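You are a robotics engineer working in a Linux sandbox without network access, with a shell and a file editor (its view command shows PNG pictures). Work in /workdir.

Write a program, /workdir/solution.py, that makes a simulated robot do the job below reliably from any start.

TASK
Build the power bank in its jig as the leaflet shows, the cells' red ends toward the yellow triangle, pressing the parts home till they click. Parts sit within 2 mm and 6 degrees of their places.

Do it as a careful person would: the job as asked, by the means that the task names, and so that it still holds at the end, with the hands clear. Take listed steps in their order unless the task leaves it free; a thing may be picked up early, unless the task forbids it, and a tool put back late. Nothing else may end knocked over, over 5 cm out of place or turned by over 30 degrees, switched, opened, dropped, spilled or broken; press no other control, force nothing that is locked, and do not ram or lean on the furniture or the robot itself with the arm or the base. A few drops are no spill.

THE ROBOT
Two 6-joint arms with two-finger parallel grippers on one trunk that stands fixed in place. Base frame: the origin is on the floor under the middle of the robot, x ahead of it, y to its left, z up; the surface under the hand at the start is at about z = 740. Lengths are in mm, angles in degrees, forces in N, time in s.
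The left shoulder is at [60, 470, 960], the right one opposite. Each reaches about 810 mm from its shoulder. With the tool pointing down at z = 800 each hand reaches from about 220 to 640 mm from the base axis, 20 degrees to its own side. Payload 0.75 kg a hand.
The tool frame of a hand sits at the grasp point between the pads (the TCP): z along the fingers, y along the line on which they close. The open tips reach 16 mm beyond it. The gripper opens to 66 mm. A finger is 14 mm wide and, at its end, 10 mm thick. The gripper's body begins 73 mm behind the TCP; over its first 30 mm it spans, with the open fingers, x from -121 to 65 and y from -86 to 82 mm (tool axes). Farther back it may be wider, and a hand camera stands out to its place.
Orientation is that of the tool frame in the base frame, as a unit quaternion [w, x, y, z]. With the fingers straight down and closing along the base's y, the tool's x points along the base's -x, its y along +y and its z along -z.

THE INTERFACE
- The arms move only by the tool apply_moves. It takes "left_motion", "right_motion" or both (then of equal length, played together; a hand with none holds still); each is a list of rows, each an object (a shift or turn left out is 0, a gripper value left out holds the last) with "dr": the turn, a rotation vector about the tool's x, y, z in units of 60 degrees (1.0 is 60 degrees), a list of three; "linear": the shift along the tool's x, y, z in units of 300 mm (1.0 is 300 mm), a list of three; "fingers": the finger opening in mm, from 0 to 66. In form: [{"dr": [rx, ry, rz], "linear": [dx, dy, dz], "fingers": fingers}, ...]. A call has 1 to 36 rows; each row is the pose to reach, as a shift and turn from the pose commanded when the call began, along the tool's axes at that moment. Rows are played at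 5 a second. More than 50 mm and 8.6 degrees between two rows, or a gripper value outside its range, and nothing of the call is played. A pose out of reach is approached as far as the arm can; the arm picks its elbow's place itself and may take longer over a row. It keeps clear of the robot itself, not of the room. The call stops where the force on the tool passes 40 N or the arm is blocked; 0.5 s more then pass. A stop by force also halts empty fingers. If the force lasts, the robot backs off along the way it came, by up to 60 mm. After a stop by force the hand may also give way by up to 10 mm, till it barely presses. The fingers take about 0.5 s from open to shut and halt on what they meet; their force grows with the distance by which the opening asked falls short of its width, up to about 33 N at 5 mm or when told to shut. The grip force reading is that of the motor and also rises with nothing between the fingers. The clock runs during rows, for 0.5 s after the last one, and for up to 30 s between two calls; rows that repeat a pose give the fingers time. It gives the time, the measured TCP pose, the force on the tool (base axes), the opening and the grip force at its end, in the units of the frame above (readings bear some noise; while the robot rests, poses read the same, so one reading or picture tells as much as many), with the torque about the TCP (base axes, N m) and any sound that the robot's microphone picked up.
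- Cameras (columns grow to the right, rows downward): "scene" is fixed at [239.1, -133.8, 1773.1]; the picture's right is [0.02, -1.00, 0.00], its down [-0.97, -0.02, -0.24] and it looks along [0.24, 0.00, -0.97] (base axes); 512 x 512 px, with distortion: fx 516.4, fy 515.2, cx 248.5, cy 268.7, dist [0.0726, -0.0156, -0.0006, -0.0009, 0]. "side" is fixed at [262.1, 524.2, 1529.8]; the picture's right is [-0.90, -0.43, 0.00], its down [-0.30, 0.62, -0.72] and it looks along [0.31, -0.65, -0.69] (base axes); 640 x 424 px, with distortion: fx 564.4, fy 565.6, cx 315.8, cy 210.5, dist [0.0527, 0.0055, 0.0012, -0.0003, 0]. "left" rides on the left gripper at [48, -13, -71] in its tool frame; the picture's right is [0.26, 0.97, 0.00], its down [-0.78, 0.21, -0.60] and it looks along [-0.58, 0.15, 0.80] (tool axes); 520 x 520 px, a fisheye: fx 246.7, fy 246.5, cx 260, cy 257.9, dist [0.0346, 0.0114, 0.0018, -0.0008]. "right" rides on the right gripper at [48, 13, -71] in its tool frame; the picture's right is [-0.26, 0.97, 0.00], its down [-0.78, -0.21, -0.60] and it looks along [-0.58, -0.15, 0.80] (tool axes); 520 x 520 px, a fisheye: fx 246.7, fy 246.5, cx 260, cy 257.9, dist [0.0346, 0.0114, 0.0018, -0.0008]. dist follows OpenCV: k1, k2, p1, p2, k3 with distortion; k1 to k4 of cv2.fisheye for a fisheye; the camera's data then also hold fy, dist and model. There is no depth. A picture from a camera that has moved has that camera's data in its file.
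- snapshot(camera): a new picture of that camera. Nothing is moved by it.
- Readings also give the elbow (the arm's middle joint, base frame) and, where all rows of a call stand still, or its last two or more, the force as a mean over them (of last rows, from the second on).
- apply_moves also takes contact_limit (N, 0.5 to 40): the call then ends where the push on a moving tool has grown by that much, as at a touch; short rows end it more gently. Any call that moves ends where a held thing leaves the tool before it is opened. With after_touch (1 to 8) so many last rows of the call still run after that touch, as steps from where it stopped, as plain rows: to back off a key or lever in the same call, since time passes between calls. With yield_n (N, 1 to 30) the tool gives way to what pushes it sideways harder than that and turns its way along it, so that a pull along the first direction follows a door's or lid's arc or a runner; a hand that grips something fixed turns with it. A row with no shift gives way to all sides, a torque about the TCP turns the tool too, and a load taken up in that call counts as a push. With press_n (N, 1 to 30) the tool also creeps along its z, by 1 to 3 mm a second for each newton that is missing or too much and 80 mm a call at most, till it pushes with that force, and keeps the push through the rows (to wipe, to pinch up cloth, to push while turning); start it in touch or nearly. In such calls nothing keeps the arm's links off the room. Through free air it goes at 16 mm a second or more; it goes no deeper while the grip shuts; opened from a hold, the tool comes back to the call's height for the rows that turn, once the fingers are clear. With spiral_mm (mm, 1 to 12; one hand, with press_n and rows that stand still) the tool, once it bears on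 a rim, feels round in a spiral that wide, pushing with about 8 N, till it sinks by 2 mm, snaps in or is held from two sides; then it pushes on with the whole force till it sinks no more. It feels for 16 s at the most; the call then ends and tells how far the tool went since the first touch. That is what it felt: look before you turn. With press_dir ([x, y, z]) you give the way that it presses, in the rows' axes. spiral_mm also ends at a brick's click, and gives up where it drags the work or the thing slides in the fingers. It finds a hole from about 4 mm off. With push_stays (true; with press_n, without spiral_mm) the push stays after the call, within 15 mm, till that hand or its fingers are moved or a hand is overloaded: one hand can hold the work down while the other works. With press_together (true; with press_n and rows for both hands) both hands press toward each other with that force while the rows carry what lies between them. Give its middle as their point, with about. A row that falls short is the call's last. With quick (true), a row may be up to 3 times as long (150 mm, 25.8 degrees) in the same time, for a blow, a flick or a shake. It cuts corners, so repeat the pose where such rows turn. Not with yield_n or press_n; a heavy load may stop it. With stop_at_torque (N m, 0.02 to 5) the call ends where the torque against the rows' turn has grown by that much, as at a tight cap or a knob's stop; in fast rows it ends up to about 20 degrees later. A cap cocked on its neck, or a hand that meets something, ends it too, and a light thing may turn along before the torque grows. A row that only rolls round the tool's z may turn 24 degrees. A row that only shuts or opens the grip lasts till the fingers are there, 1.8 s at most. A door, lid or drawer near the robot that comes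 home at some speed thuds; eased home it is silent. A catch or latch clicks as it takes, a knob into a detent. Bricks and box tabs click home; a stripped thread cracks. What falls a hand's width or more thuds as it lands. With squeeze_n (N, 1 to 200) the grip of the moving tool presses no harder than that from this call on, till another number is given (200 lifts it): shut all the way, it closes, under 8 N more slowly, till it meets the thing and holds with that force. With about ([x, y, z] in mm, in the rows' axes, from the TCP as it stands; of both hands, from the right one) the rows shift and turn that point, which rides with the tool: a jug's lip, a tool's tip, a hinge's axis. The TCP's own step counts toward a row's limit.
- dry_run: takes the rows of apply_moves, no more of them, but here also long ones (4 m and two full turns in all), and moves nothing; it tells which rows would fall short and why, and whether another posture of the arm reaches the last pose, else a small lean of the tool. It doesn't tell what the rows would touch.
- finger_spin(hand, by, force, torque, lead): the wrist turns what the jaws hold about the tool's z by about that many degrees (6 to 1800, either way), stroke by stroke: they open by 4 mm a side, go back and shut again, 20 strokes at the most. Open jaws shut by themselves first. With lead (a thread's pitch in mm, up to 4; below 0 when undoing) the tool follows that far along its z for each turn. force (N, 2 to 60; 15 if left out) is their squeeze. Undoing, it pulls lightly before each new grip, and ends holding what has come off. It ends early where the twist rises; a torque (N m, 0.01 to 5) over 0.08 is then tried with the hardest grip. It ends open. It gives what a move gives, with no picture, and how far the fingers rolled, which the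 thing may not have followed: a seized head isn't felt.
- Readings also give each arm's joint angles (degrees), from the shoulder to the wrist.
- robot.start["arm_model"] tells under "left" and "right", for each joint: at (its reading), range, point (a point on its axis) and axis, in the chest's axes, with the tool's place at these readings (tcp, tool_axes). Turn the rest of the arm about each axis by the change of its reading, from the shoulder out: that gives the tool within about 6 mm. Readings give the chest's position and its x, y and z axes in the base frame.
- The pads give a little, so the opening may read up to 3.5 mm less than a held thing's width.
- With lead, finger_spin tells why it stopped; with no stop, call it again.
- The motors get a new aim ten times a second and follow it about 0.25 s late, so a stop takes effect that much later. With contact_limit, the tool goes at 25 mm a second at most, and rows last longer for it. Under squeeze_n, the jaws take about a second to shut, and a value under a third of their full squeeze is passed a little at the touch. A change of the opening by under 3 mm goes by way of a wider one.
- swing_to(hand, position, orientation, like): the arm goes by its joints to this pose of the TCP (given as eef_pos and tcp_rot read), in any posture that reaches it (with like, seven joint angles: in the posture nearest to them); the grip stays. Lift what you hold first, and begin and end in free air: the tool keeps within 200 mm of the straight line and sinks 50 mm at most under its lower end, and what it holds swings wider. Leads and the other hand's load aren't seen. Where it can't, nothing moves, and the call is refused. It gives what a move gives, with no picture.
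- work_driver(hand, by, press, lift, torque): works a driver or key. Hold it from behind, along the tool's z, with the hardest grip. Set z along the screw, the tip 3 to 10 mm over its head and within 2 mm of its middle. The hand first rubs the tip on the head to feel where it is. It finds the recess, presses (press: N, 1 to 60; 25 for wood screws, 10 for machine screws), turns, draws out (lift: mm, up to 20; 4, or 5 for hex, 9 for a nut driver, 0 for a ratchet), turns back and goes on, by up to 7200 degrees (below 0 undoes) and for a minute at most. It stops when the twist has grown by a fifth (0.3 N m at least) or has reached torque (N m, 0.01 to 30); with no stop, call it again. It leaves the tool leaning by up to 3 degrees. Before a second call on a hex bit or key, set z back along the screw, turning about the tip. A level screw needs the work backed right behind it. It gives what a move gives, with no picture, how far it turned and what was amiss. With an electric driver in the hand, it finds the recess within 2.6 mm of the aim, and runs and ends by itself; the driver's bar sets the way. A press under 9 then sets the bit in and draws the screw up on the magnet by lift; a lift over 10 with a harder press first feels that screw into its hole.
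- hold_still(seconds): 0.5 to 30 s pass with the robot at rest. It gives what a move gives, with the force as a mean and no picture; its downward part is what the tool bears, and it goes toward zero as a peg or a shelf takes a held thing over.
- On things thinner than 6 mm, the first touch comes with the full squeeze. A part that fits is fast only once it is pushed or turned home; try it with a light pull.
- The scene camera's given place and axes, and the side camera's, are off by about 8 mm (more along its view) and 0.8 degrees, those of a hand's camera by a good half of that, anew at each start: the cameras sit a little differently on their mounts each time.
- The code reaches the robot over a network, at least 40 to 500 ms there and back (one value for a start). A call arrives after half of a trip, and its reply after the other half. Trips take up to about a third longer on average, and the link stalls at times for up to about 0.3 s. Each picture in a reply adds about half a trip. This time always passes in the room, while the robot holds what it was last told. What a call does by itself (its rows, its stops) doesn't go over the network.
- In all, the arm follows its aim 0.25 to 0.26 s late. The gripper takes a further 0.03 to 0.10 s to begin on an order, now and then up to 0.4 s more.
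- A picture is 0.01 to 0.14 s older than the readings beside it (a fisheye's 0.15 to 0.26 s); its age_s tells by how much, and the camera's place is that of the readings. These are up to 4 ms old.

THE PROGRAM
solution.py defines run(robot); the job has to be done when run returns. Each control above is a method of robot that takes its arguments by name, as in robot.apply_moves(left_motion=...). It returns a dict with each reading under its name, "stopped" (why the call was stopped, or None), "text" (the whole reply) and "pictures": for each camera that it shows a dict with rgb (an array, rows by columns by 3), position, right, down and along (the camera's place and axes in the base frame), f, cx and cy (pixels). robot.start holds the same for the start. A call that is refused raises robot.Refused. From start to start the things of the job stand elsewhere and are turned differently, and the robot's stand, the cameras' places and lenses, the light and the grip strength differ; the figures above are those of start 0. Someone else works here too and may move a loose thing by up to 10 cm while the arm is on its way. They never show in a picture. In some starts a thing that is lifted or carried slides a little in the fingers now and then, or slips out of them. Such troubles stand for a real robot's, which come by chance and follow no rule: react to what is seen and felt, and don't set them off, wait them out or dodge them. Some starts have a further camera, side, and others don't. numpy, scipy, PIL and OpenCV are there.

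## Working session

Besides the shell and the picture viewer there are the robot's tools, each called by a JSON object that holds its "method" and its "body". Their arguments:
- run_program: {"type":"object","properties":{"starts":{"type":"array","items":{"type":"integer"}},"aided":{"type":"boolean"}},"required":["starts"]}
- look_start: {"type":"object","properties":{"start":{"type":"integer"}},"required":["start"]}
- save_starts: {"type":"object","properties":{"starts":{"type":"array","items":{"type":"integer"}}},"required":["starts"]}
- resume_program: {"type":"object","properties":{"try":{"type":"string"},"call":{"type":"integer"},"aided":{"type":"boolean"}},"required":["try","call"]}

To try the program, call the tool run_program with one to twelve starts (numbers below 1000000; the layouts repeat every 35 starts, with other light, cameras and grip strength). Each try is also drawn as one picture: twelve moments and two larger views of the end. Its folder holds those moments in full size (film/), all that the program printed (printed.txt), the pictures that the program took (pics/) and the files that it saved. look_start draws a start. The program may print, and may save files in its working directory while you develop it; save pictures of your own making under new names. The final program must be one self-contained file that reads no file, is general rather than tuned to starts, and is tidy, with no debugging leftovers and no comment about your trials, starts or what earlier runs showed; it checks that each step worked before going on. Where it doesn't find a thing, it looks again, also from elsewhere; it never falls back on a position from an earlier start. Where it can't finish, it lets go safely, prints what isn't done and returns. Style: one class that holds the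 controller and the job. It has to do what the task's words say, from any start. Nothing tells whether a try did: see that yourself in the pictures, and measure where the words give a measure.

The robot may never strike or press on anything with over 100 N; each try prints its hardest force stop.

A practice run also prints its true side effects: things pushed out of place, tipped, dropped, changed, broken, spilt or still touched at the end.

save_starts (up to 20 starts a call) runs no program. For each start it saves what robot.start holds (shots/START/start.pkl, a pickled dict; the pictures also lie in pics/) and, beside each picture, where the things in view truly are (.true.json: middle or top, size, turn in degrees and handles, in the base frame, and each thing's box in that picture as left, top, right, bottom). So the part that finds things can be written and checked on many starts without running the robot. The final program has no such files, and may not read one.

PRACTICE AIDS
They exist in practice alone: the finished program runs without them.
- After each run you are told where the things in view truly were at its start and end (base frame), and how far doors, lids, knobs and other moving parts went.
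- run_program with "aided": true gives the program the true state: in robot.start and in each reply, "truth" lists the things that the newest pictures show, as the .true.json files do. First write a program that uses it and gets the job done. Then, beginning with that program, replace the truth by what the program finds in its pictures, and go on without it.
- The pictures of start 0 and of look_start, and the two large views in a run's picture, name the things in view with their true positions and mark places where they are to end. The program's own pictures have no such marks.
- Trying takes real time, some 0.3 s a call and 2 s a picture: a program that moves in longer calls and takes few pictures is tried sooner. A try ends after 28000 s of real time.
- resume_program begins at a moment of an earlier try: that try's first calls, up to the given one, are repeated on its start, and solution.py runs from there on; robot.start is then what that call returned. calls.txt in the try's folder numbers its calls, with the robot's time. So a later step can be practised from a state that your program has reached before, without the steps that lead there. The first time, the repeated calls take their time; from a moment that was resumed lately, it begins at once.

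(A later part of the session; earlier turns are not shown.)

```bash
cd /workdir; cat src/i_sight.py
```

```text
    # ------------------------------------------------------------------- sight

    def scenery(self, *without):
        """The bodies of all things whose place is known."""
        things = [thing for thing in [self.jig, self.tray] + self.parts
                  if thing.pose is not None and not any(thing is other for other in without)]
        fixed = [body(CRADLES, self.tray.pose), body(DESK, np.eye(4))]
        return [body(thing.model, thing.pose) for thing in things] + self.obstacles + fixed

    def aim_view(self, view):
        """Gives a hand camera's picture the pose that the calibration has for it."""
        arm = view.arm
        tool = self.hand(arm, view.joints)
        view.pose = tool @ camera_mount(arm.side, self.state[arm.slots])
        view.fingers = finger_bodies(tool, view.gap)
        if arm.held:
            arm.held.pose = tool @ arm.held.in_hand

    def snapshot(self, arm):
        view = view_of(self.note(self.robot.snapshot(camera=arm.name))["pictures"][arm.name])
        rows, columns = np.indices(view.usable.shape)
        view.usable[(np.hypot(columns - view.centre[0], rows - view.centre[1]) > 285) | (rows > 450)] = 0
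        view.arm, view.joints, view.gap = arm, arm.joints, arm.gap
        self.aim_view(view)
        return view

    def landmark_pose(self, landmark, state):
        x, y, yaw = state[landmark.slots]
        return shift(x, y, TABLE) @ turn(z=yaw)

    def learn(self, view, found, predict, floor):
        """Kalman update by a fit; predict gives the fitted thing in the camera's frame for a state."""
        handle = inverse(view.pose) @ found.handle @ twist(found.step)
        seen = inverse(view.pose) @ found.motion @ view.pose @ predict(self.state)
        damping = np.linalg.inv(np.eye(6) + found.information * floor ** 2)
        information, pull = damping @ found.information, damping @ found.pull
        prior, state = np.linalg.inv(self.covariance), self.state.copy()

        def offset(values):
            return untwist(inverse(handle) @ predict(values) @ inverse(seen) @ handle)

        for _ in range(2):
            now = offset(state)
            slopes = np.array([offset(state + step) - now for step in np.eye(len(state)) * 0.01]).T / 0.01
            covariance = np.linalg.inv(prior + slopes.T @ information @ slopes)
            state = state + covariance @ (slopes.T @ (pull - information @ now) - prior @ (state - self.state))
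        self.state, self.covariance = state, (covariance + covariance.T) / 2
        self.place_landmarks()

    def place_landmarks(self):
        """Puts the jig and the parts board where the calibration has them; the parts go along."""
        for landmark in (self.jig, self.tray):
            pose = self.landmark_pose(landmark, self.state)
            for part in self.parts:
                if part.pose is not None and part.done == (landmark is self.jig):
                    part.pose = pose @ inverse(landmark.pose) @ part.pose
            landmark.pose = pose

    def calibrate_mount(self, arm, views):
        """Finds where the camera sits from the fingers, which stay sharp in the mean of several pictures."""
        def mount(state):
            return camera_mount(arm.side, state[arm.slots])

        view = Record(**vars(views[0]))
        view.tones, view.pose, view.fingers = np.mean([v.tones for v in views], 0), mount(self.state), []
        fingers = finger_bodies(np.eye(4), np.mean([v.gap for v in views]))
        trials = [fit([view], fingers[:2], fingers[2:] + [body(BACKDROP, np.eye(4))], shift(z=TIP),
                      spread(5, 5, 5, 0.5, 0.5, 0.5), 12, (8, 5, 3, 2), np.r_[depth * view.pose[:3, 2], 0, 0, 0])
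                  for depth in (0, -5, 5, -10, 10)]
        found = max(trials, key=lambda trial: trial.score)
        if found.score > 0.8:
            self.learn(view, found, lambda state: inverse(mount(state)), spread(0.12, 0.12, 0.2, 0.4, 0.4, 0.3))
        return found.score > 0.8

    def register(self, arm, view, landmark, guess=np.eye(4)):
        """Fits the jig or the parts board in a picture and refines the calibration by it."""
        group = [body(landmark.model, guess @ landmark.pose)]
        others = [body(thing.model, guess @ thing.pose) for thing in self.scenery(landmark)]
        edges = outline(view, group, others)
        if edges.weight.sum() < 50:
            return False
        handle = shift(*np.average(edges.points, 0, np.linalg.norm(edges.points - view.pose[:3, 3], axis=1) ** -2))
        found = fit([view], group, others, handle, spread(3, 3, 3, 1, 1, 1), 0, (6, 4, 3, 2), rigid=True)
        if found.score < 0.6:
            return False

        def predict(state):
            camera = self.hand(arm, view.joints, state) @ camera_mount(arm.side, state[arm.slots])
            return inverse(camera) @ self.landmark_pose(landmark, state)

        found.motion = found.motion @ guess
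        self.learn(view, found, predict, spread(0.4, 0.4, 0.5, 0.2, 0.2, 0.15))
        self.aim_view(view)
        return True

    def look(self, arm):
        """A picture of a hand's camera, calibrated by the jig and the parts board in it."""
        self.place_landmarks()
        view = self.snapshot(arm)
        for landmark in (self.jig, self.tray):
            self.register(arm, view, landmark)
        return view

    def viewpoint(self, arm, point, yaw, offset=(0, 0, 0)):
        """A tool pose that has a point at an offset, turned by yaw and leaning no more than the reach asks."""
        outward = turn(z=np.arctan2(*(point - arm.shoulder)[1::-1]) / DEG)
        for lean in range(0, 45, 5):
            pose = shift(*point) @ outward @ turn(y=-lean) @ inverse(outward) @ turn(z=yaw) @ DOWN
            pose = pose @ inverse(shift(*offset))
            if np.isfinite(self.strain(arm, pose)):
                return pose
        return None

    def overview(self, camera="scene"):
        """A picture of a fixed camera with both arms out of the way; what has changed since its first is marked."""
        if camera not in self.robot.start["pictures"]:
            raise Mishap(f"there is no {camera} camera")
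        for arm in self.arms:
            self.park(arm)
        view = view_of(self.robot.snapshot(camera=camera)["pictures"][camera])
        change = cv2.GaussianBlur(view.tones - self.first_tones.setdefault(camera, view.tones), None, 1.5)
        view.novelty = np.clip(np.linalg.norm(change, axis=-1) / 6, 1, 3)
        if self.calibrated:
            self.align(view)
        return view

    def find_fixtures(self, view):
        """Finds the jig and the parts board, up to the error in the camera's place, which both share."""
        stocked = [body(KINDS[name].model, stand_of(name)) for name in STANDS]
        for landmark, extras in ((self.tray, stocked), (self.jig, [])):
            score, pose = spot_fixture(view, [body(landmark.model, np.eye(4))] + extras)
            if score < 0.55:
                raise Mishap(f"the {landmark.name} is not to be seen")
            others = [body(thing.model, pose @ thing.pose) for thing in extras] + [body(DESK, np.eye(4))]
            pose = fit([view], [body(landmark.model, pose)], others, pose, spread(5, 5, 0.1, 0.1, 0.1, 3), 0,
                       (4, 3, 2), rigid=True).motion @ pose
            self.state[landmark.slots] = *pose[:2, 3], heading(pose)
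            landmark.pose = self.landmark_pose(landmark, self.state)
        x, y = (self.jig.pose - self.tray.pose)[:2, 3] * DEG
        shared = np.array([[1, 0, -y], [0, 1, x], [0, 0, 1], [1, 0, 0], [0, 1, 0], [0, 0, 1]]) * (15, 15, 1.5)
        self.covariance[30:, 30:] = shared @ shared.T + np.diag([2, 2, 0.7] * 2) ** 2
        for part in self.parts:
            if part.name in STANDS:
                part.pose = self.tray.pose @ stand_of(part.name)

    def calibrate(self, arm, views, landmarks):
        """Calibrates an arm by its pictures; tells in how many of them the first landmark was found."""
        for first in (1, 0):
            self.calibrate_mount(arm, views[first::2])
        found = 0
        for view in views:
            for landmark in landmarks:
                self.aim_view(view)
                guess = rough_fit(view, self.scenery()) if found < 4 else np.eye(4)
                found += self.register(arm, view, landmark, guess) and landmark is landmarks[0]
        return found

    def survey(self, arm, landmarks, stops):
        """Calibrates an arm from several stops, each an offset from the first landmark and a yaw."""
        self.take_turn(arm)
        for turned in (0, 25):
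            views = []
            for *offset, yaw in stops:
                pose = self.viewpoint(arm, landmarks[0].pose[:3, 3] + offset, yaw - np.sign(yaw + 1) * turned)
                if pose is not None:
                    self.travel(arm, pose, (66, 24)[len(views) % 2])
                    views.append(self.snapshot(arm))
            if len(views) > 1 and self.calibrate(arm, views, landmarks) > 2:
                return
        raise Mishap(f"the {arm.name} camera does not find the {landmarks[0].name}")

    def align(self, view):
        """Corrects the pose of a fixed camera by the jig and the parts board."""
        group = [body(landmark.model, landmark.pose) for landmark in (self.jig, self.tray)]
        found = fit([view], group, self.scenery(self.jig, self.tray), view.pose, spread(8, 8, 12, 1, 1, 1.5), 40,
                    (4, 3, 2), rigid=True)
        view.pose = inverse(found.motion) @ view.pose
        return found.score

    def map_obstacles(self, view):
        self.obstacles = []
        grid = level_grid(shift(self.tray.pose[0, 3] + 130, self.tray.pose[1, 3], TABLE + 2), 580, 1100, 2)
        self.obstacles = obstacles_in(plan_view(view, self.scenery(), grid))

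    def prepare(self):
        """Finds the jig and the parts board, calibrates both arms and maps what stands around."""
        self.state, self.covariance, self.calibrated = np.zeros(36), np.diag(STATE_SPREAD ** 2), False
        for arm in self.arms:
            self.synchronise(arm)
        view = self.overview()
        try:
            self.find_fixtures(view)
        except Mishap:
            view = self.overview("side")
            self.find_fixtures(view)
        self.map_obstacles(view)
        self.survey(self.left, (self.jig, self.tray), LEFT_STOPS)
        self.survey(self.right, (self.tray, self.jig), RIGHT_STOPS)
        self.calibrated = True
        self.map_obstacles(self.overview())

    # ----------------------------------------------------------- finding parts

    def lookouts(self, place):
        """Two arms with tool poses from which to see a place from different sides, best across its x axis."""
        point, options = place[:3, 3], []
        relief = [np.maximum(heights, TABLE + 24) for heights in relief_of(self.scenery())]
        for arm, yaw in product(self.arms, range(0, 360, 30)):
            pose = self.viewpoint(arm, point, yaw, (-15, 0, 45))
            if pose is not None:
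                rise = max(finger_overlap(relief, pose, 66)[2] + 12, hand_overlap(relief, pose) + 5, 0)
                pose = shift(z=rise) @ pose
                sight = unit((pose @ camera_mount(arm.side, self.state[arm.slots]))[:3, 3] - point)
                cost = 0.15 * self.strain(arm, pose) + rise / 20 + 0.3 * arm.parked + abs(self.solve(arm, pose)[5] - arm.joints[5]) / 1000
                options.append(Record(arm=arm, pose=pose, sight=sight, cost=cost))
        options = [option for option in options if np.isfinite(option.cost)]

        def cost_of(pair):
            first, second = pair
            between = first.sight - second.sight
            return (1.1 * first.cost + second.cost + 2 * (first.arm is not second.arm)
                    - 3 * abs(between @ place[:3, 0]) - 3 * np.linalg.norm(between))

        return min(product(options, options), key=cost_of, default=())

    def locate(self, part, views, place):
        """The best fit of a part near a place, whichever way it lies there; its last pose is favoured."""
        model, others = part.model, self.scenery(part)
        relief, size = relief_of(others), np.linalg.norm(model.high - model.low)
        level, grain = height_at(relief[0], place[:3, 3]), max(0.8, size / 70)
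        grid = level_grid(shift(*place[:2, 3], min(level, TABLE + 45)), size + 75, size + 75, grain)
        plan = plan_view(views[0], others, grid)
        guesses = [(3, pose) for pose in (part.last_seen, self.seat_of(part))
                   if pose is not None and np.hypot(*(pose - place)[:2, 3]) < 25]
        for pose in placings(plan, part.kind, int(25 / grain)):
            sight = pose[:3, 3] - plan.origin
            rise = min(height_at(relief[0], pose[:3, 3]), TABLE + 45) - grid[0, 0, 2]
            pose = shift(*(sight * rise / sight[2])) @ pose
            tilted, bonus = leaning(model, pose, relief), -4 * (pose[2, 2] < -0.5)
            guesses += [(bonus, pose)] + [(bonus, tilted)] * int(np.abs(apply(tilted - pose, model.corners)).max() > 2)

        def fitted(bonus, pose, sigma):
            found = fit(views, [body(model, pose)], others, shift(*pose[:3, 3]), sigma, 4, (7, 4, 3, 2))
            merit = (found.score - 0.3) * found.count + bonus if found.count else -np.inf
            return Record(merit=merit, bonus=bonus, score=found.score, pose=found.motion @ pose)

        sigma = spread(3, 3, 1.5, 3, 3, 5)
        best = max((fitted(bonus, pose, keeping_level(pose, sigma)) for bonus, pose in guesses), key=lambda found: found.merit)
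        tilted = fitted(best.bonus, best.pose, sigma * 2)
        best = tilted if tilted.score > best.score + 0.1 and tilted.merit > best.merit else best
        best.pose = red_end_first(views, best.pose) if model is CELL else self.likelier(part, best.pose)
        return best

    def likelier(self, part, pose):
        """Of the two poses in which a part looks alike, the one that it has reached with the lesser change.

        A part not seen before stands upright, or has toppled off the edge of the parts board.
        """
        def change(option):
            foot = (0, 0, part.model.low[2])
            if part.last_seen is None:
                return (np.abs(apply(inverse(self.tray.pose) @ option, foot)) - TRAY.high)[:2].max() - 50 * option[2, 2]
            turned = np.linalg.norm((option @ part.kind.twins - part.last_seen)[:, :3, :3], axis=(1, 2)).min()
            return turned + 0.02 * np.linalg.norm(apply(option, foot) - apply(part.last_seen, foot))

        return pose if part.kind.alike is None else min(pose, pose @ part.kind.alike, key=change)

    def grounded(self, part, pose, error=0.0):
        """A pose of a part; if it lies level, it is put exactly on what it nearly stands on, which is higher by error."""
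        level = pose[2, 3] + 3 - cast(self.scenery(part), pose[:3, 3] + 3 * UP, -UP[None])[0][0]
        rested = standing(part.model, pose, max(level, TABLE) + error)
        return rested if lies_level(pose) and abs(rested[2, 3] - pose[2, 3]) < 2.5 + abs(error) else pose

    def misfit(self, part, pose, view):
        """How badly a part in a pose explains the colours in a picture, against how badly its absence does."""
        others = self.scenery(part)
        plan = plan_view(view, others, level_grid(shift(*pose[:3, 3]), 200, 200, 1.5))
        colours, owners = rendered([body(part.model, pose)] + others, plan.origin, plan.grid)
        covered = (owners == 0) & plan.visible
        errors = [np.linalg.norm((plan.seen - cv2.GaussianBlur(expected, None, 1)) @ OPPONENT.T, axis=-1)[covered].sum()
                  for expected in (np.where(covered[..., None], colours, plan.expected), plan.expected)]
        return (errors[0] + 1e-6) / (errors[1] + 1e-6)

    def inspect(self, part, place):
        """Looks at a place from two sides and fits a part there."""
        views = []
        for lookout in self.lookouts(place):
            self.take_turn(lookout.arm)
            self.travel(lookout.arm, lookout.pose, 66)
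            views.append(self.look(lookout.arm))
        for view in views:
            self.aim_view(view)
        found = self.locate(part, views, place) if views else NOTHING
        if found.merit > 0 and min(self.misfit(part, found.pose, view) for view in views) > 1.25:
            found.merit = min(found.merit / 4, LEAST_MERIT - 1)
        return found

    def places_for(self, part, view):
        """The places in a picture where a part may lie."""
        grid = level_grid(shift(self.tray.pose[0, 3] + 110, self.tray.pose[1, 3] + 50, TABLE + 11), 600, 760, 1.5)
        return [spot.pose for spot in candidates(plan_view(view, self.scenery(part), grid), part.kind, 3)]

    def searched_places(self, part, view):
        """Where to look for a part: where it was, then where the scene camera and the hands see something like it."""
        if part.last_seen is not None:
            yield part.last_seen
        if view is not None:
            yield from self.places_for(part, view)
        yield from self.places_for(part, self.overview())
        for arm, landmark in ((self.right, self.tray), (self.left, self.jig)):
            for ahead in (-60, 100):
                pose = self.viewpoint(arm, landmark.pose[:3, 3] + (ahead, 0, 200), 0)
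                if pose is not None:
                    self.take_turn(arm)
                    self.travel(arm, pose, 66)
                    yield from self.places_for(part, self.look(arm))[:2]

    def find(self, part, view=None):
        """Inspects one place after the other till a part is found."""
        part.pose, best, tried = None, NOTHING, []
        for place in self.searched_places(part, view):
            if all(np.hypot(*(place - other)[:2, 3]) > 12 for other in tried):
                tried.append(place)
                best = max(best, self.inspect(part, place), key=lambda found: found.merit)
            enough = POOR_MATCH if best.merit > HIGH_MERIT else GOOD_MATCH - 0.04 * max(len(tried) - 2, 0)
            if best.score > enough and best.merit > LEAST_MERIT:
                break
        if best.score < POOR_MATCH:
            raise Mishap(f"the {part.name} is not to be found")
        part.pose = part.last_seen = self.grounded(part, best.pose)
        part.doubtful |= part.pose[2, 2] < 0.7

    def take_stock(self):
        """Looks over the table and finds the loose parts that have not been seen yet or have moved, large ones first."""
        view = self.overview()
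        for part in sorted(self.parts, key=lambda part: -np.prod(part.model.high - part.model.low)):
            if not part.done and (part.pose is None or part.last_seen is None or self.misfit(part, part.pose, view) >= 1):
                self.lose(part)
                try:
                    self.find(part, view)
                except Mishap:
                    self.recover()

    def lose(self, part):
        """Forgets where a part is, except as the first place to look."""
        if part.pose is not None:
            part.pose, part.last_seen = None, part.pose
```

```bash
cd /workdir; cat src/k_job.py
```

```text
    # ---------------------------------------------------------------- handling

    def refit(self, part, views, sigma, search=0.0):
        """Corrects a part's pose by pictures; tells how well it matches them."""
        found = fit(views, [body(part.model, part.pose)], self.scenery(part), shift(*part.pose[:3, 3]), sigma, search,
                    (8, 5, 3, 2) if search else (5, 3, 2))
        if found.score > POOR_MATCH:
            part.pose = found.motion @ part.pose
        return found.score

    def track(self, part, views, sigma, search=0.0):
        """Makes sure that a loose part lies about where it is thought to."""
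        part.last_seen = part.pose
        for view in views:
            self.aim_view(view)
        score = self.refit(part, views, sigma, search)
        leniency = min(0.05 * self.step.mishaps, 0.2)
        moved = score < POOR_MATCH - leniency
        if score < SURE_MATCH and not moved:
            found = self.locate(part, views, part.pose)
            moved = found.score > score + 0.2 + leniency and not same_room(part.model, found.pose, part.pose)
        if moved:
            self.lose(part)
            raise Mishap(f"the {part.name} is not where it was")
        if part.model is CELL:
            part.pose = red_end_first(views, part.pose)

    def has_dropped(self, arm):
        return arm.held and arm.gap < arm.held.grip.width - 3.5

    def refit_held(self, arm, view, leant_on=False):
        """Corrects the place of a part in the fingers; tells whether it has slid far from its grip.

        A part that has been leant on may have pivoted between the pads.
        """
        part, tool = arm.held, self.hand(arm)
        if self.has_dropped(arm):
            raise Mishap(f"the {part.name} has slipped out")
        group, others, handle = [body(part.model, part.pose)], self.scenery(part), tool @ shift(*part.grip.touch)
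        best = fit([view], group, others, handle, spread(0.7, 0.2, 0.5, 0.4, 1.5, 0.6), 0, (5, 3, 2))
        if leant_on:
            steps, sigma, margin = [np.eye(6)[4] * 3 / part.model.high.max()], spread(0.7, 0.2, 0.5, 0.4, 10, 0.6), 0.05
        else:
            steps, sigma, margin = np.diag(spread(4, 0, 3, 0, 10, 0))[[0, 2, 4]], spread(6, 0.4, 4, 1.5, 15, 3), 0.12
        if leant_on or best.score < SURE_MATCH:
            trials = [fit([view], group, others, handle, sigma, 0, (7, 4, 3, 2), step * times)
                      for step, times in product(steps, (1, -1, 2, -2))]
            other = max(trials, key=lambda trial: (trial.score - 0.3) * trial.count)
            best = other if other.score > best.score + margin else best
        if best.score > POOR_MATCH:
            part.pose = best.motion @ part.pose
            part.in_hand = inverse(tool) @ part.pose
        slide = untwist(shift(*-part.grip.touch) @ part.in_hand @ part.grip.pose @ shift(*part.grip.touch))
        slid = np.linalg.norm(slide[:3]) > 3 or np.linalg.norm(slide[3:]) > 7 * DEG
        if slid:
            part.grip = Record(**dict(vars(part.grip), pose=inverse(part.in_hand)))
        return slid

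    def seat_of(self, part):
        """Where a part belongs."""
        shell = self.parts[0]
        if part is shell or not shell.done:
            return self.jig.pose @ shift(z=BED) @ part.seat
        return shell.pose @ inverse(shell.seat) @ part.seat

    def refit_assembly(self, view, point):
        """Corrects the pose of the jig, as seen near a point, and that of what is built so far in it."""
        built = [part for part in self.parts if part.done]
        for things, sigma in (([self.jig] + built, spread(1, 1, 1, 0.3, 0.3, 0.3)), (built, spread(0.2, 0.2, 0.01, 0.01, 0.01, 0.1))):
            if things:
                found = fit([view], [body(thing.model, thing.pose) for thing in things], self.scenery(*things), shift(*point),
                            sigma, 0, (4, 3, 2), rigid=things is not built)
                for thing in things:
                    thing.pose = found.motion @ thing.pose if found.score > POOR_MATCH else thing.pose

    def ground_error(self, arm, tool):
        """Feels with the open fingers how much higher than expected the ground is under a tool pose, if there is room."""
        relief = relief_of(self.scenery())
        depths = finger_overlap(relief, tool, arm.gap)
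        landed, errors = shift(z=depths[0]) @ tool, [np.inf, np.inf]
        if depths[0] < -16 or np.ptp(depths) > 0.3 or hand_overlap(relief, landed) > 0 or not self.reaches(arm, shift(z=-9) @ landed):
            return 0.0
        for depth in (-1, 1.5, 4, 6.5, 9):
            self.move(arm, shift(z=-depth) @ landed, stride=1.5, free=False)
            errors.append(-finger_overlap(relief, self.hand(arm), arm.gap)[0])
            if errors[-1] + depth > 2.5 and errors[-2 if errors[-1] < 2 else -3] - errors[-1] < 0.8:
                return errors[-1] + 0.2 if errors[-1] < 6 else 0.0
        return 0.0

    def close_on(self, part, hold):
        """Brings the fingers around a part and shuts them; does nothing more if the part has moved."""
        arm, grip = hold.arm, hold.grip
        twin, planned, views = inverse(part.pose) @ hold.pose, part.pose, []
        self.take_turn(arm)
        for height, gap, sigma, search in ((40, max(hold.gap, 50), spread(4, 4, 0.5, 2, 2, 5), 6),
                                           (14, hold.gap, spread(1.5, 1.5, 0.4, 1, 1, 2), 0)):
            self.travel(arm, shift(z=height) @ part.pose @ twin @ grip.pose, gap)
            views.append(self.look(arm))
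            part.pose = self.grounded(part, part.pose)
            self.track(part, views, keeping_level(part.pose, sigma), search)
            twin = min(part.kind.twins @ twin, key=lambda turned: np.abs((part.pose @ turned - hold.pose)[:3, :3]).sum())
            if max(apart(part.kind, part.pose, planned)) > 7 or not self.reaches(arm, shift(z=14) @ part.pose @ twin @ grip.pose):
                return False
        if lies_level(part.pose) and TIP - grip.touch[2] < 3:
            error = self.ground_error(arm, part.pose @ twin @ grip.pose)
            if abs(error) > 0.3:
                part.pose = self.grounded(part, part.pose, error)
                self.refit(part, views, spread(2, 2, 0.2, 0.2, 0.2, 1), 3)
        part.pose = part.pose @ twin
        self.step.tried.append((arm, part.pose @ grip.pose))
        miss = self.settle(arm, part.pose @ grip.pose, grip.touch, 0.7)
        if np.linalg.norm(miss) > 3 or miss[2] > max(TIP - grip.touch[2], 1.5):
            self.lose(part)
            raise Mishap(f"the fingers do not get around the {part.name}")
        self.set_gap(arm, 0, squeeze_n=part.kind.squeeze)
        return True

    def pick(self, part, hold):
        """Takes a part and lifts it; tells whether it is held as planned."""
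        arm, grip = hold.arm, hold.grip
        if not self.close_on(part, hold):
            return False
        if abs(arm.gap - grip.width + 0.8) > 2.5:
            self.set_gap(arm, hold.gap)
            self.lose(part)
            raise Mishap(f"the fingers missed the {part.name}")
        contact = shift(*grip.touch)
        slip = untwist(inverse(self.hand(arm) @ contact) @ part.pose @ grip.pose @ contact) * (1, 0, 1, 0, 1, 0)
        arm.held, part.grip, part.home = part, grip, part.home if self.lies_on_jig(part) else part.pose
        part.in_hand = contact @ twist(slip) @ inverse(grip.pose @ contact)
        self.move(arm, shift(z=25) @ self.hand(arm), stride=6)
        return not self.refit_held(arm, self.look(arm))

    def release(self, arm, gap):
        """Opens the fingers a little, draws them up and opens them wide."""
        if arm.held:
            arm.held.pose, arm.held = self.hand(arm) @ arm.held.in_hand, None
        self.set_gap(arm, gap)
        self.move(arm, shift(z=28) @ self.hand(arm), stride=5)
        self.set_gap(arm, 60)

    def set_down(self, part, hold):
        arm, tilted = hold.arm, abs(part.pose[2, 2] - hold.place[2, 2]) > 0.5
        self.travel(arm, shift(z=14) @ hold.pose @ inverse(part.in_hand))
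        if self.refit_held(arm, self.look(arm)):
            return
        goal = hold.pose @ inverse(part.in_hand)
        self.move(arm, shift(z=5) @ goal, stride=2)
        self.move(arm, shift(z=-1.2) @ goal, stride=1, free=False)
        if self.miss(arm, goal, hold.grip.touch)[2] > 1:
            self.move(arm, shift(z=-3) @ goal, stride=1, free=False)
        if self.miss(arm, goal, hold.grip.touch)[2] > 5:
            self.step.tried.append((arm, goal))
            raise Mishap(f"the {part.name} cannot be set down")
        self.release(arm, hold.gap)
        part.pose = shift(*(part.pose - hold.pose)[:2, 3]) @ hold.place
        if tilted:
            self.lose(part)
        else:
            self.track(part, [self.look(arm)], spread(3, 3, 0.5, 0.2, 0.2, 5), 5)

    def work_in(self, arm, goal, low):
        """Takes a held part past the rim of its seat and down to a height; goal gives the tool's pose for a height."""
        part = arm.held
        rim, foot = part.kind.rim, apply(part.in_hand, (0, 0, part.model.low[2]))
        self.move(arm, goal(rim + 11), stride=3)
        path = self.line(arm, arm.joints, self.solve(arm, goal(rim + 2.5)), 1.2)
        self.glide(arm, path + self.line(arm, path[-1], self.solve(arm, goal(rim - 2)), 0.8), free=False, holds=1)
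        height = rim
        for attempt in range(4):
            self.wiggle(arm, goal(height - 2), foot, 2 * part.model.high.max(), 2 * attempt + self.step.mishaps)
            if not self.clicked and self.miss(arm, goal(height), foot)[2] < -2.2:
                self.move(arm, goal(low - 0.8), stride=0.8, free=False)
            height = self.miss(arm, goal(0), foot)[2]
            if self.clicked or height < low + 2:
                break

    def lower_over(self, arm, goal):
        """Lowers the upper shell over the panels in one move, in circles too small to lever them out."""
        part, tries = arm.held, self.step.mishaps
        rim, foot = part.kind.rim, apply(part.in_hand, (0, 0, part.model.low[2]))
        nudge = shift(*(self.step.nudge * self.jig.pose[:3, 0]))
        self.move(arm, nudge @ goal(rim + 11), stride=3)
        approach = self.line(arm, arm.joints, self.solve(arm, nudge @ goal(rim + 2.5)), 1.2)
        path = np.array([self.solve(arm, nudge @ goal(height)) for height in np.linspace(rim + 2.3, rim - 5, 30)])
        radii = min(1.2 + 0.06 * tries, 1.7) * np.interp(np.arange(30), (0, 3, 25, 29), (0, 1, 1, 0))
        path += self.wrist_turns(arm, path[0], foot, circles(radii, 2 * part.model.high[0], 2.4 * tries))
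        self.glide(arm, approach + list(path), free=False)

    def is_caught(self, arm, low):
        """Whether an end of a held part rests on the rim of its seat. The low end of the upper shell is the outer one."""
        part, view = arm.held, self.look(arm)
        self.refit_held(arm, view, leant_on=True)
        self.refit_assembly(view, self.seat_of(part)[:3, 3])
        if part.model is UPPER_SHELL and abs(part.pose[2, 0]) > 0.02:
            self.step.nudge = np.clip(self.step.nudge + 0.5 * np.sign(part.pose[2, 0]), -1, 1)
        return apart(part.kind, part.pose, self.seat_of(part))[1] > max(part.kind.rim - 1.5, low + 1.5)

    def turn_over(self, part):
        """Takes a part that does not click to be the other way round, if that cannot be seen."""
        alike = part.kind.alike
        if alike is not None:
            part.pose = part.last_seen = part.pose @ alike
            part.doubtful = True
        if alike is not None and self.holder(part):
            part.in_hand, part.grip = part.in_hand @ alike, in_stances([alike], [part.grip])[0]

    def insert(self, part, hold):
        """Puts a held part into its seat. One that may be the wrong way round is pushed home before it is let go."""
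        arm, sort, touch, cover = hold.arm, part.kind, hold.grip.touch, part.model is UPPER_SHELL
        twin, low = inverse(self.seat_of(part)) @ hold.pose, max(hold.rise, sort.rest)
        foot = apply(self.seat_of(part), skin(part.model.corners, 2))
        entry = sort.rim or max(overlap(relief_of(self.scenery(part))[1:2], foot)[0] + 1.5, low, sort.rest + 3)

        def goal(height):
            return shift(z=height) @ self.seat_of(part) @ twin @ inverse(part.in_hand)

        for height in (entry + 15, entry + (7 if sort.rim else 3)):
            self.travel(arm, goal(height))
            view = self.look(arm)
            if self.refit_held(arm, view):
                return
            self.refit_assembly(view, self.seat_of(part)[:3, 3])
        if not cover or self.step.mishaps > 6:
            self.step.tried.append((arm, goal(0)))
        if cover:
            self.lower_over(arm, goal)
            blocked = self.is_caught(arm, low) or self.loose > 0
        elif sort.rim:
            self.work_in(arm, goal, low)
            blocked = not self.clicked and self.is_caught(arm, low)
        else:
            self.settle(arm, goal(entry), touch, 0.45)
            if not self.clicked:
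                self.move(arm, goal(low - 0.8), stride=0.8, free=False)
            blocked = self.miss(arm, goal(low), touch)[2] > 3.5
        on_trial = not blocked and part.doubtful and sort.alike is not None and hold.rise < 2.5 and self.step.refusals < 4
        if on_trial:
            self.bear_down(arm, goal(0), touch, min(sort.force, 16))
        if (blocked or on_trial) and not self.clicked:
            self.move(arm, goal(entry + 10), stride=1.5)
            self.step.refusals += on_trial
            if on_trial and self.step.refusals % 2 == 0:
                self.turn_over(part)
            raise Mishap(f"the {part.name} does not go in")
        self.release(arm, hold.gap)
        if not self.clicked:
            view = self.look(arm)
            self.refit_assembly(view, self.seat_of(part)[:3, 3])
            part.pose = shift(z=sort.rest) @ self.seat_of(part)
            self.track(part, [view], spread(1, 1, 1.5, 1, 1, 2))

    def roll_free(self, part):
        """Rolls a cell under the fingertips, away from what it lies against or nearer; tells whether there was a way."""
        relief, options = self.relief_around(part), []
        level = shift(*part.pose[:3, 3]) @ turn(z=heading(part.pose))
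        for side in (1, -1):
            ways = [way for x, yaw in product((0, 10, -10, 20, -20), range(0, 180, 30))
                    for way in grips(0, yaw, (x, -5 * side, 9), 0, corner=1, pitches=(0, 20, 30, 40, 46, 51))]
            rolled = level @ shift(y=10 * side)
            if overlap(relief[:1], apply(rolled, skin(box(-30, 30, -4, 4, -8, 0), 2)))[0] < 1:
                touch = self.fingertip(ways, level, relief)
                effort = min(self.easiest_hold(part, rolled, relief).cost, 60 + np.linalg.norm(rolled[:2, 3] - MIDDLE) / 10)
                options.append((touch.cost + effort, touch, side))
        cost, touch, side = min(options, key=lambda option: option[0], default=(np.inf, None, None))
        if cost > 160:
            return False
        self.take_turn(touch.arm)
        self.travel(touch.arm, shift(z=25) @ touch.pose, 50)
        self.track(part, [self.look(touch.arm)], spread(4, 4, 0.5, 0.2, 0.2, 4), 6)
        touch.pose = shift(*(part.pose - level)[:3, 3]) @ touch.pose
        self.lose(part)
        self.reach_down(touch, -2.5)
        self.move(touch.arm, shift(*(20 * side * level[:3, 1] - 2.5 * UP)) @ touch.pose, stride=1.5, free=False)
        self.release(touch.arm, 0)
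        return True

    def turn_free(self, part):
        """Turns a part by shutting the fingers askew on it, and draws it in if it lies far out."""
        hold = self.turning_hold(part)
        if self.close_on(part, hold):
            away = part.pose[:2, 3] - hold.arm.shoulder[:2]
            draw = shift(*(-25 * unit(away)), 2)
            ground = overlap(relief_of(self.scenery(part))[2:3], apply(draw @ part.pose, skin(part.model.corners, 3)))
            if np.linalg.norm(away) > 660 and ground[0] < 0:
                self.move(hold.arm, draw @ self.hand(hold.arm), stride=2, free=False)
                part.pose = draw @ part.pose
            self.release(hold.arm, hold.gap)
            self.lose(part)

    def carry(self, part):
        """Makes the next move with a part: to its seat, to a better spot, or only so that it can be taken."""
        holds = self.plan(part)
        if not holds and self.holder(part):
            self.put_aside(self.holder(part))
        elif not holds:
            if part.model is not CELL or not self.roll_free(part):
                self.turn_free(part)
        elif self.holder(part) or self.pick(part, holds[0]):
            (self.insert if holds[1].seating else self.set_down)(part, holds[1])

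    def put_aside(self, arm):
        """Lowers a held part where it was taken, or onto free ground, or else where it is, and lets it go."""
        part = arm.held
        relief = relief_of(self.scenery(part))
        part.pose = self.hand(arm) @ part.in_hand
        spots = [part.home] * (part.home is not None) + self.free_spots(part, relief, FLAT[:1])
        for spot in spots + [part.pose]:
            pose = shift(*(spot - part.pose)[:2, 3]) @ spun(part.pose, heading(spot) - heading(part.pose))
            tool = shift(z=overlap(relief[:1], apply(pose, skin(part.model.corners, 2)))[0]) @ pose @ inverse(part.in_hand)
            tool = shift(z=max(finger_overlap(relief, tool, arm.gap)[1], hand_overlap(relief, tool), 0)) @ tool
            if np.isfinite(self.strain(arm, tool)):
                self.travel(arm, shift(z=10) @ tool)
                self.move(arm, tool, stride=2, free=False)
                break
        self.release(arm, min(arm.gap + 8, 66))
        self.lose(part)

    def reach_down(self, touch, height):
        """Brings shut fingers straight down to a height over the pose of a touch."""
        self.take_turn(touch.arm)
        self.travel(touch.arm, shift(z=height + 15) @ touch.pose, 0)
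        self.settle(touch.arm, shift(z=height + 5) @ touch.pose, touch.touch, 0.8)
        self.move(touch.arm, shift(z=height) @ touch.pose, stride=1, free=False)

    def press(self, part):
        """Presses on a part that lies in its seat till it clicks; tells how high above the seat it is left.

        A delicate part is met by the fingers' edge, on a line near the middle of the charge board.
        A part that stands too high is wiggled, except for the upper shell, which would lever the panels out.
        """
        sort, seat, point = part.kind, self.seat_of(part), part.kind.press
        ways = [way for yaw in (0, 45, 90, 135) for way in grips(0, yaw, point, 0, 20 * sort.delicate, 1)]
        ways += grips(0, 90, point, 0, 0, 1, (8, 16, 24, 32)) * sort.delicate
        touch = self.fingertip(ways, seat, self.relief_around(part))
        if np.isinf(touch.cost):
            raise Mishap(f"the {part.name} cannot be pressed")
        arm, height = touch.arm, np.clip(apply(part.pose - seat, point)[2], sort.rest, 12)
        self.step.tried.append((arm, touch.pose))
        if not part.done:
            self.lose(part)
        self.reach_down(touch, height - 1)
        if height < sort.rest + 3:
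            self.bear_down(arm, touch.pose, touch.touch, sort.force)
        height = self.miss(arm, touch.pose, touch.touch)[2]
        if not self.clicked and height > sort.rest + 1.5 and part.model is not UPPER_SHELL:
            self.wiggle(arm, shift(z=height - 1) @ touch.pose, touch.touch, 60, self.step.presses)
            stuck = self.miss(arm, touch.pose, touch.touch)[2] > height - 1.5
            self.bear_down(arm, touch.pose, touch.touch, sort.force / (2 if stuck and sort.rim else 1))
            height = self.miss(arm, touch.pose, touch.touch)[2]
        self.move(arm, shift(z=28) @ touch.pose, stride=5)
        return height

    def press_home(self, part):
        """Presses a part; one that has sunk a long way is home even if no click was heard."""
        self.step.presses += 1
        if -3 < self.press(part) < part.kind.rest - 5 and not self.clicked:
            self.clicks, self.step.clicked = self.clicks + 1, True

    def lift_a_little(self, part):
        """Lifts a part by a few mm in its seat and lets it go again."""
        hold = self.easiest_hold(part, part.pose, self.relief_around(part))
        if np.isinf(hold.cost):
            raise Mishap(f"the {part.name} cannot be taken in its seat")
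        arm, touch, grip = hold.arm, hold.grip.touch, inverse(part.pose) @ hold.pose @ hold.grip.pose
        self.take_turn(arm)
        self.travel(arm, shift(z=14) @ part.pose @ grip, hold.gap)
        self.refit_assembly(self.look(arm), part.pose[:3, 3])
        self.settle(arm, part.pose @ grip, touch, 0.5)
        self.set_gap(arm, 0, squeeze_n=10)
        tool = self.hand(arm)
        for height in (2.5, 4, 5.5, 7):
            if self.miss(arm, tool, touch)[2] < 2.5:
                self.move(arm, shift(z=height) @ tool, stride=0.8, free=False)
        self.release(arm, hold.gap)

    def mend(self):
        """Makes the parts that have popped out click in again; under the upper shell, only that can be pressed."""
        step, built = self.step, {part.name: part for part in self.parts if part.done}
        for lifted, pressed in [(None, "upper shell")] if "upper shell" in built else REMEDIES:
            if self.loose > 0 and pressed in built and (lifted is None or lifted in built):
                self.step = new_step()
                try:
                    if lifted:
                        self.lift_a_little(built[lifted])
                    if not self.clicked:
                        self.press(built[pressed])
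                except Mishap:
                    self.recover()
        self.step = step
        self.given_up += max(self.loose, 0)
```

```bash
cd /workdir; cat src/l_run.py; cat lg; cat lib/rp.py; cat fm.py; cat sol_trace.py
```

```text
    # ----------------------------------------------------------------- the job

    def recover(self):
        """Draws the hands up after a mishap, without what they have lost or what has clicked home."""
        for arm in self.arms:
            if self.has_dropped(arm) or arm.held and self.clicked:
                arm.held.pose = self.hand(arm) @ arm.held.in_hand
                self.lose(arm.held)
                arm.held.doubtful, arm.held = arm.held.model is BUTTON, None
                with suppress(Mishap):
                    self.set_gap(arm, min(arm.gap + 5, 66))
            if not arm.parked:
                with suppress(Mishap):
                    self.play(arm, [joint_angles(arm.shoulder, self.above(arm, arm.command))])
                self.synchronise(arm)

    def lies_on_jig(self, part):
        return (np.abs(apply(inverse(self.jig.pose), part.pose[:3, 3])) < JIG.high + 5)[:2].all()

    def lies_in_seat(self, part):
        """Whether a part lies near enough to its seat to be pressed home, or in it if it needs no pressing."""
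        return not self.holder(part) and (np.array(apart(part.kind, part.pose, self.seat_of(part))) < part.kind.leeway).all()

    def make_way(self, part):
        """Gets the part of this step out of the way of those that have popped out, and then mends them."""
        if self.holder(part):
            self.put_aside(self.holder(part))
        elif part.model is UPPER_SHELL and self.lies_on_jig(part):
            holds = self.plan(part)
            if not holds:
                raise Mishap(f"the {part.name} cannot be taken off")
            self.pick(part, holds[0])
        else:
            self.mend()

    def advance(self, part):
        """Does the next thing that a part needs; tells whether it is built in."""
        if part.pose is None:
            self.find(part)
        if self.loose > 0 and self.parts[6].done:
            self.make_way(part)
        elif not self.lies_in_seat(part):
            self.step.presses = 0
            self.carry(part)
        elif not part.kind.press:
            return True
        elif self.step.presses < 3:
            self.press_home(part)
        else:
            self.turn_over(part)
            self.carry(part)
            self.step.presses = 0
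        return False

    def build_in(self, part):
        """Brings a part to its seat and presses it home, whatever happens on the way."""
        self.step, checked, trouble = new_step(), 0, "it does not go home"
        self.choose_among_equals(part)
        for _ in range(40):
            try:
                if self.step.mishaps >= checked + 2 and not self.holder(part):
                    checked = self.step.mishaps
                    self.take_stock()
                if self.advance(part):
                    part.pose = self.bedded(part)
                    return
            except Mishap as mishap:
                self.step.mishaps, trouble = self.step.mishaps + 1, mishap
                self.recover()
            if self.clicked and not self.holder(part):
                part.pose = self.seat_of(part)
                return
        raise Mishap(f"the {part.name} is not built in: {trouble}")

    def bedded(self, shell):
        """The pose of the lower shell, taken to lie flat in the jig."""
        seat = self.seat_of(shell)
        return seat @ twist(untwist(inverse(seat) @ shell.pose) * (1, 1, 0, 0, 0, 1))

    def finish(self):
        """Lets go of whatever is held and takes the hands away."""
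        self.recover()
        for arm in self.arms:
            with suppress(Mishap):
                if arm.held:
                    self.put_aside(arm)
            with suppress(Mishap):
                self.park(arm)

    def persist(self, action):
        """Does something, up to three times if it goes wrong."""
        for _ in range(2):
            with suppress(Mishap):
                return action()
            self.recover()
        return action()

    def run(self):
        try:
            self.persist(self.prepare)
            self.persist(self.take_stock)
            for part in self.parts:
                self.build_in(part)
                part.done = True
                if self.parts[6].done:
                    self.mend()
        except (Mishap, self.robot.Refused) as mishap:
            print(f"Stopped: {mishap}.")
        self.finish()
        missing = [part.name for part in self.parts if not part.done]
        missing += ["a part that has popped out of its catch"] * self.given_up
        print("Not built in: " + ", ".join(missing) + "." if missing else "The power bank is built.")


def run(robot):
    PowerBankBuilder(robot).run()
#!/bin/bash
# lg run start from to : compact log
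f=$(ls -d /workdir/runs/$1_start$2)/log.txt
awk -v a=${3:-0} -v b=${4:-99999} '{n=$1; gsub(/[\[\]]/,"",n); if (n+0>=a && n+0<=b) print}' $f | grep -v ' asm ' | sed -E 's/ up1.00//g; s/ +/ /g; s/\[ /[/g; s/ \]/]/g; s/; the commanded pose is now the measured one//; s/ t0\)/)/' | cut -c1-190
# replay of traced runs
from lib.exp import *
import lib.trace as TR
os.remove('log.txt')
def ck(run,s,n,cls=None):
    d='/workdir/runs/%s_start%d/'%(run,s);r=Fake(s)
    class B(cls or PowerBankBuilder):load=TR.Traced.load
    b=B(r);e=b.load(d+'ck_snap%04d.pkl'%n)
    r.pic=dict(e['pic'],rgb=cv2.imdecode(e['pic']['rgb'],1));arm=b.left if e['arm']=='left' else b.right
    return b,arm,b.snapshot(arm)
def snaps(run,s):return [int(f[-8:-4]) for f in sorted(glob.glob('/workdir/runs/%s_start%d/ck_snap*'%(run,s)))]
# fm.py out cols run:start:n,n,n ...   montage of fit pictures (last view only unless n ends with +)
import sys,glob,cv2
from tools_montage import mont
ims=[];L=[]
for a in sys.argv[3:]:
    r,s,ns=a.split(':')
    for n in ns.split(','):
        im=cv2.imread(glob.glob('/workdir/runs/%s_start%s/f%03d_*'%(r,s,int(n.strip('+'))))[0])
        for k in range(0 if n.endswith('+') else im.shape[1]-300,im.shape[1],300):ims.append(im[:,k:k+300]);L.append(s+'#'+n)
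mont(ims,'/workdir/v/%s.png'%sys.argv[1],int(sys.argv[2]),labels=L)
import sys,os; sys.path.insert(0,'/workdir')
from lib.trace import *
def run(robot): go(robot)
```

```bash
cd /workdir; wc -l runs/039_start15/log.txt; ./lg 039 15 | head -120 | tail -100 | cut -c1-170
```

```text
142 runs/039_start15/log.txt
 129 459 locate button at [639. -195.] 0.89 m46 (640.8 -195.6 746.4 h140.0) TRUE(640 -188 747 h-125) #13 4.6s
 129 459 STEP 0 lower shell cpu 139 mem 267
 129 459 plan lower shell left w47.8 g0.0 take 0.5 lean 8 gap 63.8 leave 0.9 lean 8 rise 0.0 SEAT 0.1s
 135 486 refit lower shell 0.64 1265 [-0.04 0.09 -0.78 0.05 0.06 0.08] (331.6 -61.3 759.2 h-0.8) TRUE(328 -57 760 h0) #14
 135 486 locate lower shell at [332. -61.] 0.64 m433 (331.6 -61.3 759.2 h-0.8) TRUE(328 -57 760 h0) #15 7.7s
 137 497 refit lower shell 0.60 2606 [-0.11 0.18 -0.81 0.02 -0.03 -0.12] (331.5 -61.1 759.1 h-0.9) TRUE(328 -57 760 h0) #16
 137 497 locate lower shell at [332. -61.] 0.61 m799 (331.5 -61.1 759.1 h-0.9) TRUE(328 -57 760 h0) #17 8.1s
 140 516 settle 3 [-0.67 -0.3 -0.04]
 143 520 held (0.61) 0.61 1262 gap 47.5 [0.09 0.04 -0.23 -0.23 0.09 -0.12] (331.8 -59.2 775.2 h-0.9) TRUE(328 -55 776 h0 t1) #18
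 [144] stopped in row 8 (left hand): the held thing left the tool 
 144 527 RECOVER the left arm was stopped: stopped in row 8 (left hand): the held thing left the tool
 152 543 locate lower shell at [369. 43.] 0.07 m-196 (360.1 35.1 765.3 h90.2 up-1.00) TRUE(332 -29 755 h-3 t18) #19 10.5s
 155 562 overview scene
 161 583 locate lower shell at [336. -30.] 0.62 m834 (336.2 -32.9 754.8 h-3.4 up0.95) TRUE(332 -29 755 h-3 t18) #20 11.1s
 161 583 plan lower shell left w47.8 g5.0 take 8.9 lean 18 gap 51.8 leave 0.0 lean 0 rise 0.0 SEAT 1.2s
 163 600 refit lower shell 0.63 1187 [0.63 0.01 0.12 0.17 0.02 -0.05] (336.8 -32.9 754.9 h-3.5 up0.95) TRUE(332 -29 755 h-3 t18) #21
 163 600 locate lower shell at [337. -33.] 0.63 m390 (336.8 -32.9 754.9 h-3.5 up0.95) TRUE(332 -29 755 h-3 t18) #22 7.8s
 165 611 refit lower shell 0.63 2456 [-0.15 0.04 0.04 -0.3 -0. 0.01] (336.7 -32.9 754.9 h-3.5 up0.95) TRUE(332 -29 755 h-3 t18) #23
 165 611 locate lower shell at [337. -33.] 0.63 m817 (336.7 -32.9 754.9 h-3.5 up0.95) TRUE(332 -29 755 h-3 t18) #24 11.7s
 168 634 settle 3 [-0.21 -0.06 -0.29]
 171 637 held (0.56) 0.56 1404 gap 47.1 [0.21 0.04 -0.04 0.09 -0.07 -0.16] (337.3 -32.3 776.4 h-2.9 up0.95) TRUE(332 -28 777 h-2 t18) #25
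 [172] stopped in row 13 (left hand): the held thing left the tool 
 172 646 RECOVER the left arm was stopped: stopped in row 13 (left hand): the held thing left the tool
 178 657 overview scene
 184 674 locate lower shell at [369. 45.] 0.05 m-196 (394.7 21.2 758.4 h-65.3 up-1.00) TRUE(368 -5 758 h0 t29) #26 12.5s
 189 701 locate lower shell at [372. -11.] 0.64 m780 (372.8 -9.3 756.9 h-0.9 up0.88) TRUE(368 -5 758 h0 t29) #27 11.5s
 189 701 plan lower shell None 0.7s
 189 701 RECOVER the lower shell lies where the hands cannot take it
 191 720 plan lower shell None 0.8s
 191 720 RECOVER the lower shell lies where the hands cannot take it
 196 732 overview scene
 196 732 plan lower shell None 0.7s
 196 732 RECOVER the lower shell lies where the hands cannot take it
 196 732 plan lower shell None 0.7s
 196 732 RECOVER the lower shell lies where the hands cannot take it
 197 732 overview scene
 197 732 plan lower shell None 0.8s
 197 732 RECOVER the lower shell lies where the hands cannot take it
 197 732 plan lower shell None 0.7s
 197 732 RECOVER the lower shell lies where the hands cannot take it
 198 732 overview scene
 198 732 plan lower shell None 0.7s
 198 732 RECOVER the lower shell lies where the hands cannot take it
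 198 732 plan lower shell None 0.8s
 198 732 RECOVER the lower shell lies where the hands cannot take it
 199 732 overview scene
 199 732 plan lower shell None 0.6s
 199 732 RECOVER the lower shell lies where the hands cannot take it
 199 732 plan lower shell None 0.7s
 199 732 RECOVER the lower shell lies where the hands cannot take it
 200 732 overview scene
 200 732 plan lower shell None 0.7s
 200 732 RECOVER the lower shell lies where the hands cannot take it
 200 732 plan lower shell None 0.9s
 200 732 RECOVER the lower shell lies where the hands cannot take it
 201 732 overview scene
 201 732 plan lower shell None 0.7s
 201 732 RECOVER the lower shell lies where the hands cannot take it
 201 732 plan lower shell None 0.7s
 201 732 RECOVER the lower shell lies where the hands cannot take it
 202 732 overview scene
 202 732 plan lower shell None 0.7s
 202 732 RECOVER the lower shell lies where the hands cannot take it
 202 732 plan lower shell None 0.7s
 202 732 RECOVER the lower shell lies where the hands cannot take it
 203 732 overview scene
 203 732 plan lower shell None 0.7s
 203 732 RECOVER the lower shell lies where the hands cannot take it
 203 732 plan lower shell None 0.7s
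 203 732 RECOVER the lower shell lies where the hands cannot take it
 204 732 overview scene
 204 732 plan lower shell None 0.7s
 204 732 RECOVER the lower shell lies where the hands cannot take it
 204 732 plan lower shell None 0.7s
 204 732 RECOVER the lower shell lies where the hands cannot take it
 205 732 overview scene
 205 732 plan lower shell None 0.8s
 205 732 RECOVER the lower shell lies where the hands cannot take it
 205 732 plan lower shell None 0.7s
 205 732 RECOVER the lower shell lies where the hands cannot take it
 206 732 overview scene
 206 732 plan lower shell None 0.7s
 206 732 RECOVER the lower shell lies where the hands cannot take it
 206 732 plan lower shell None 0.8s
 206 732 RECOVER the lower shell lies where the hands cannot take it
 207 732 overview scene
 207 732 plan lower shell None 0.8s
 207 732 RECOVER the lower shell lies where the hands cannot take it
 207 732 plan lower shell None 0.7s
 207 732 RECOVER the lower shell lies where the hands cannot take it
 208 732 overview scene
 208 732 plan lower shell None 1.1s
 208 732 RECOVER the lower shell lies where the hands cannot take it
 208 732 plan lower shell None 0.7s
 208 732 RECOVER the lower shell lies where the hands cannot take it
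 209 732 overview scene
 209 732 plan lower shell None 0.7s
 209 732 RECOVER the lower shell lies where the hands cannot take it
 209 732 plan lower shell None 0.7s
 209 732 RECOVER the lower shell lies where the hands cannot take it
```

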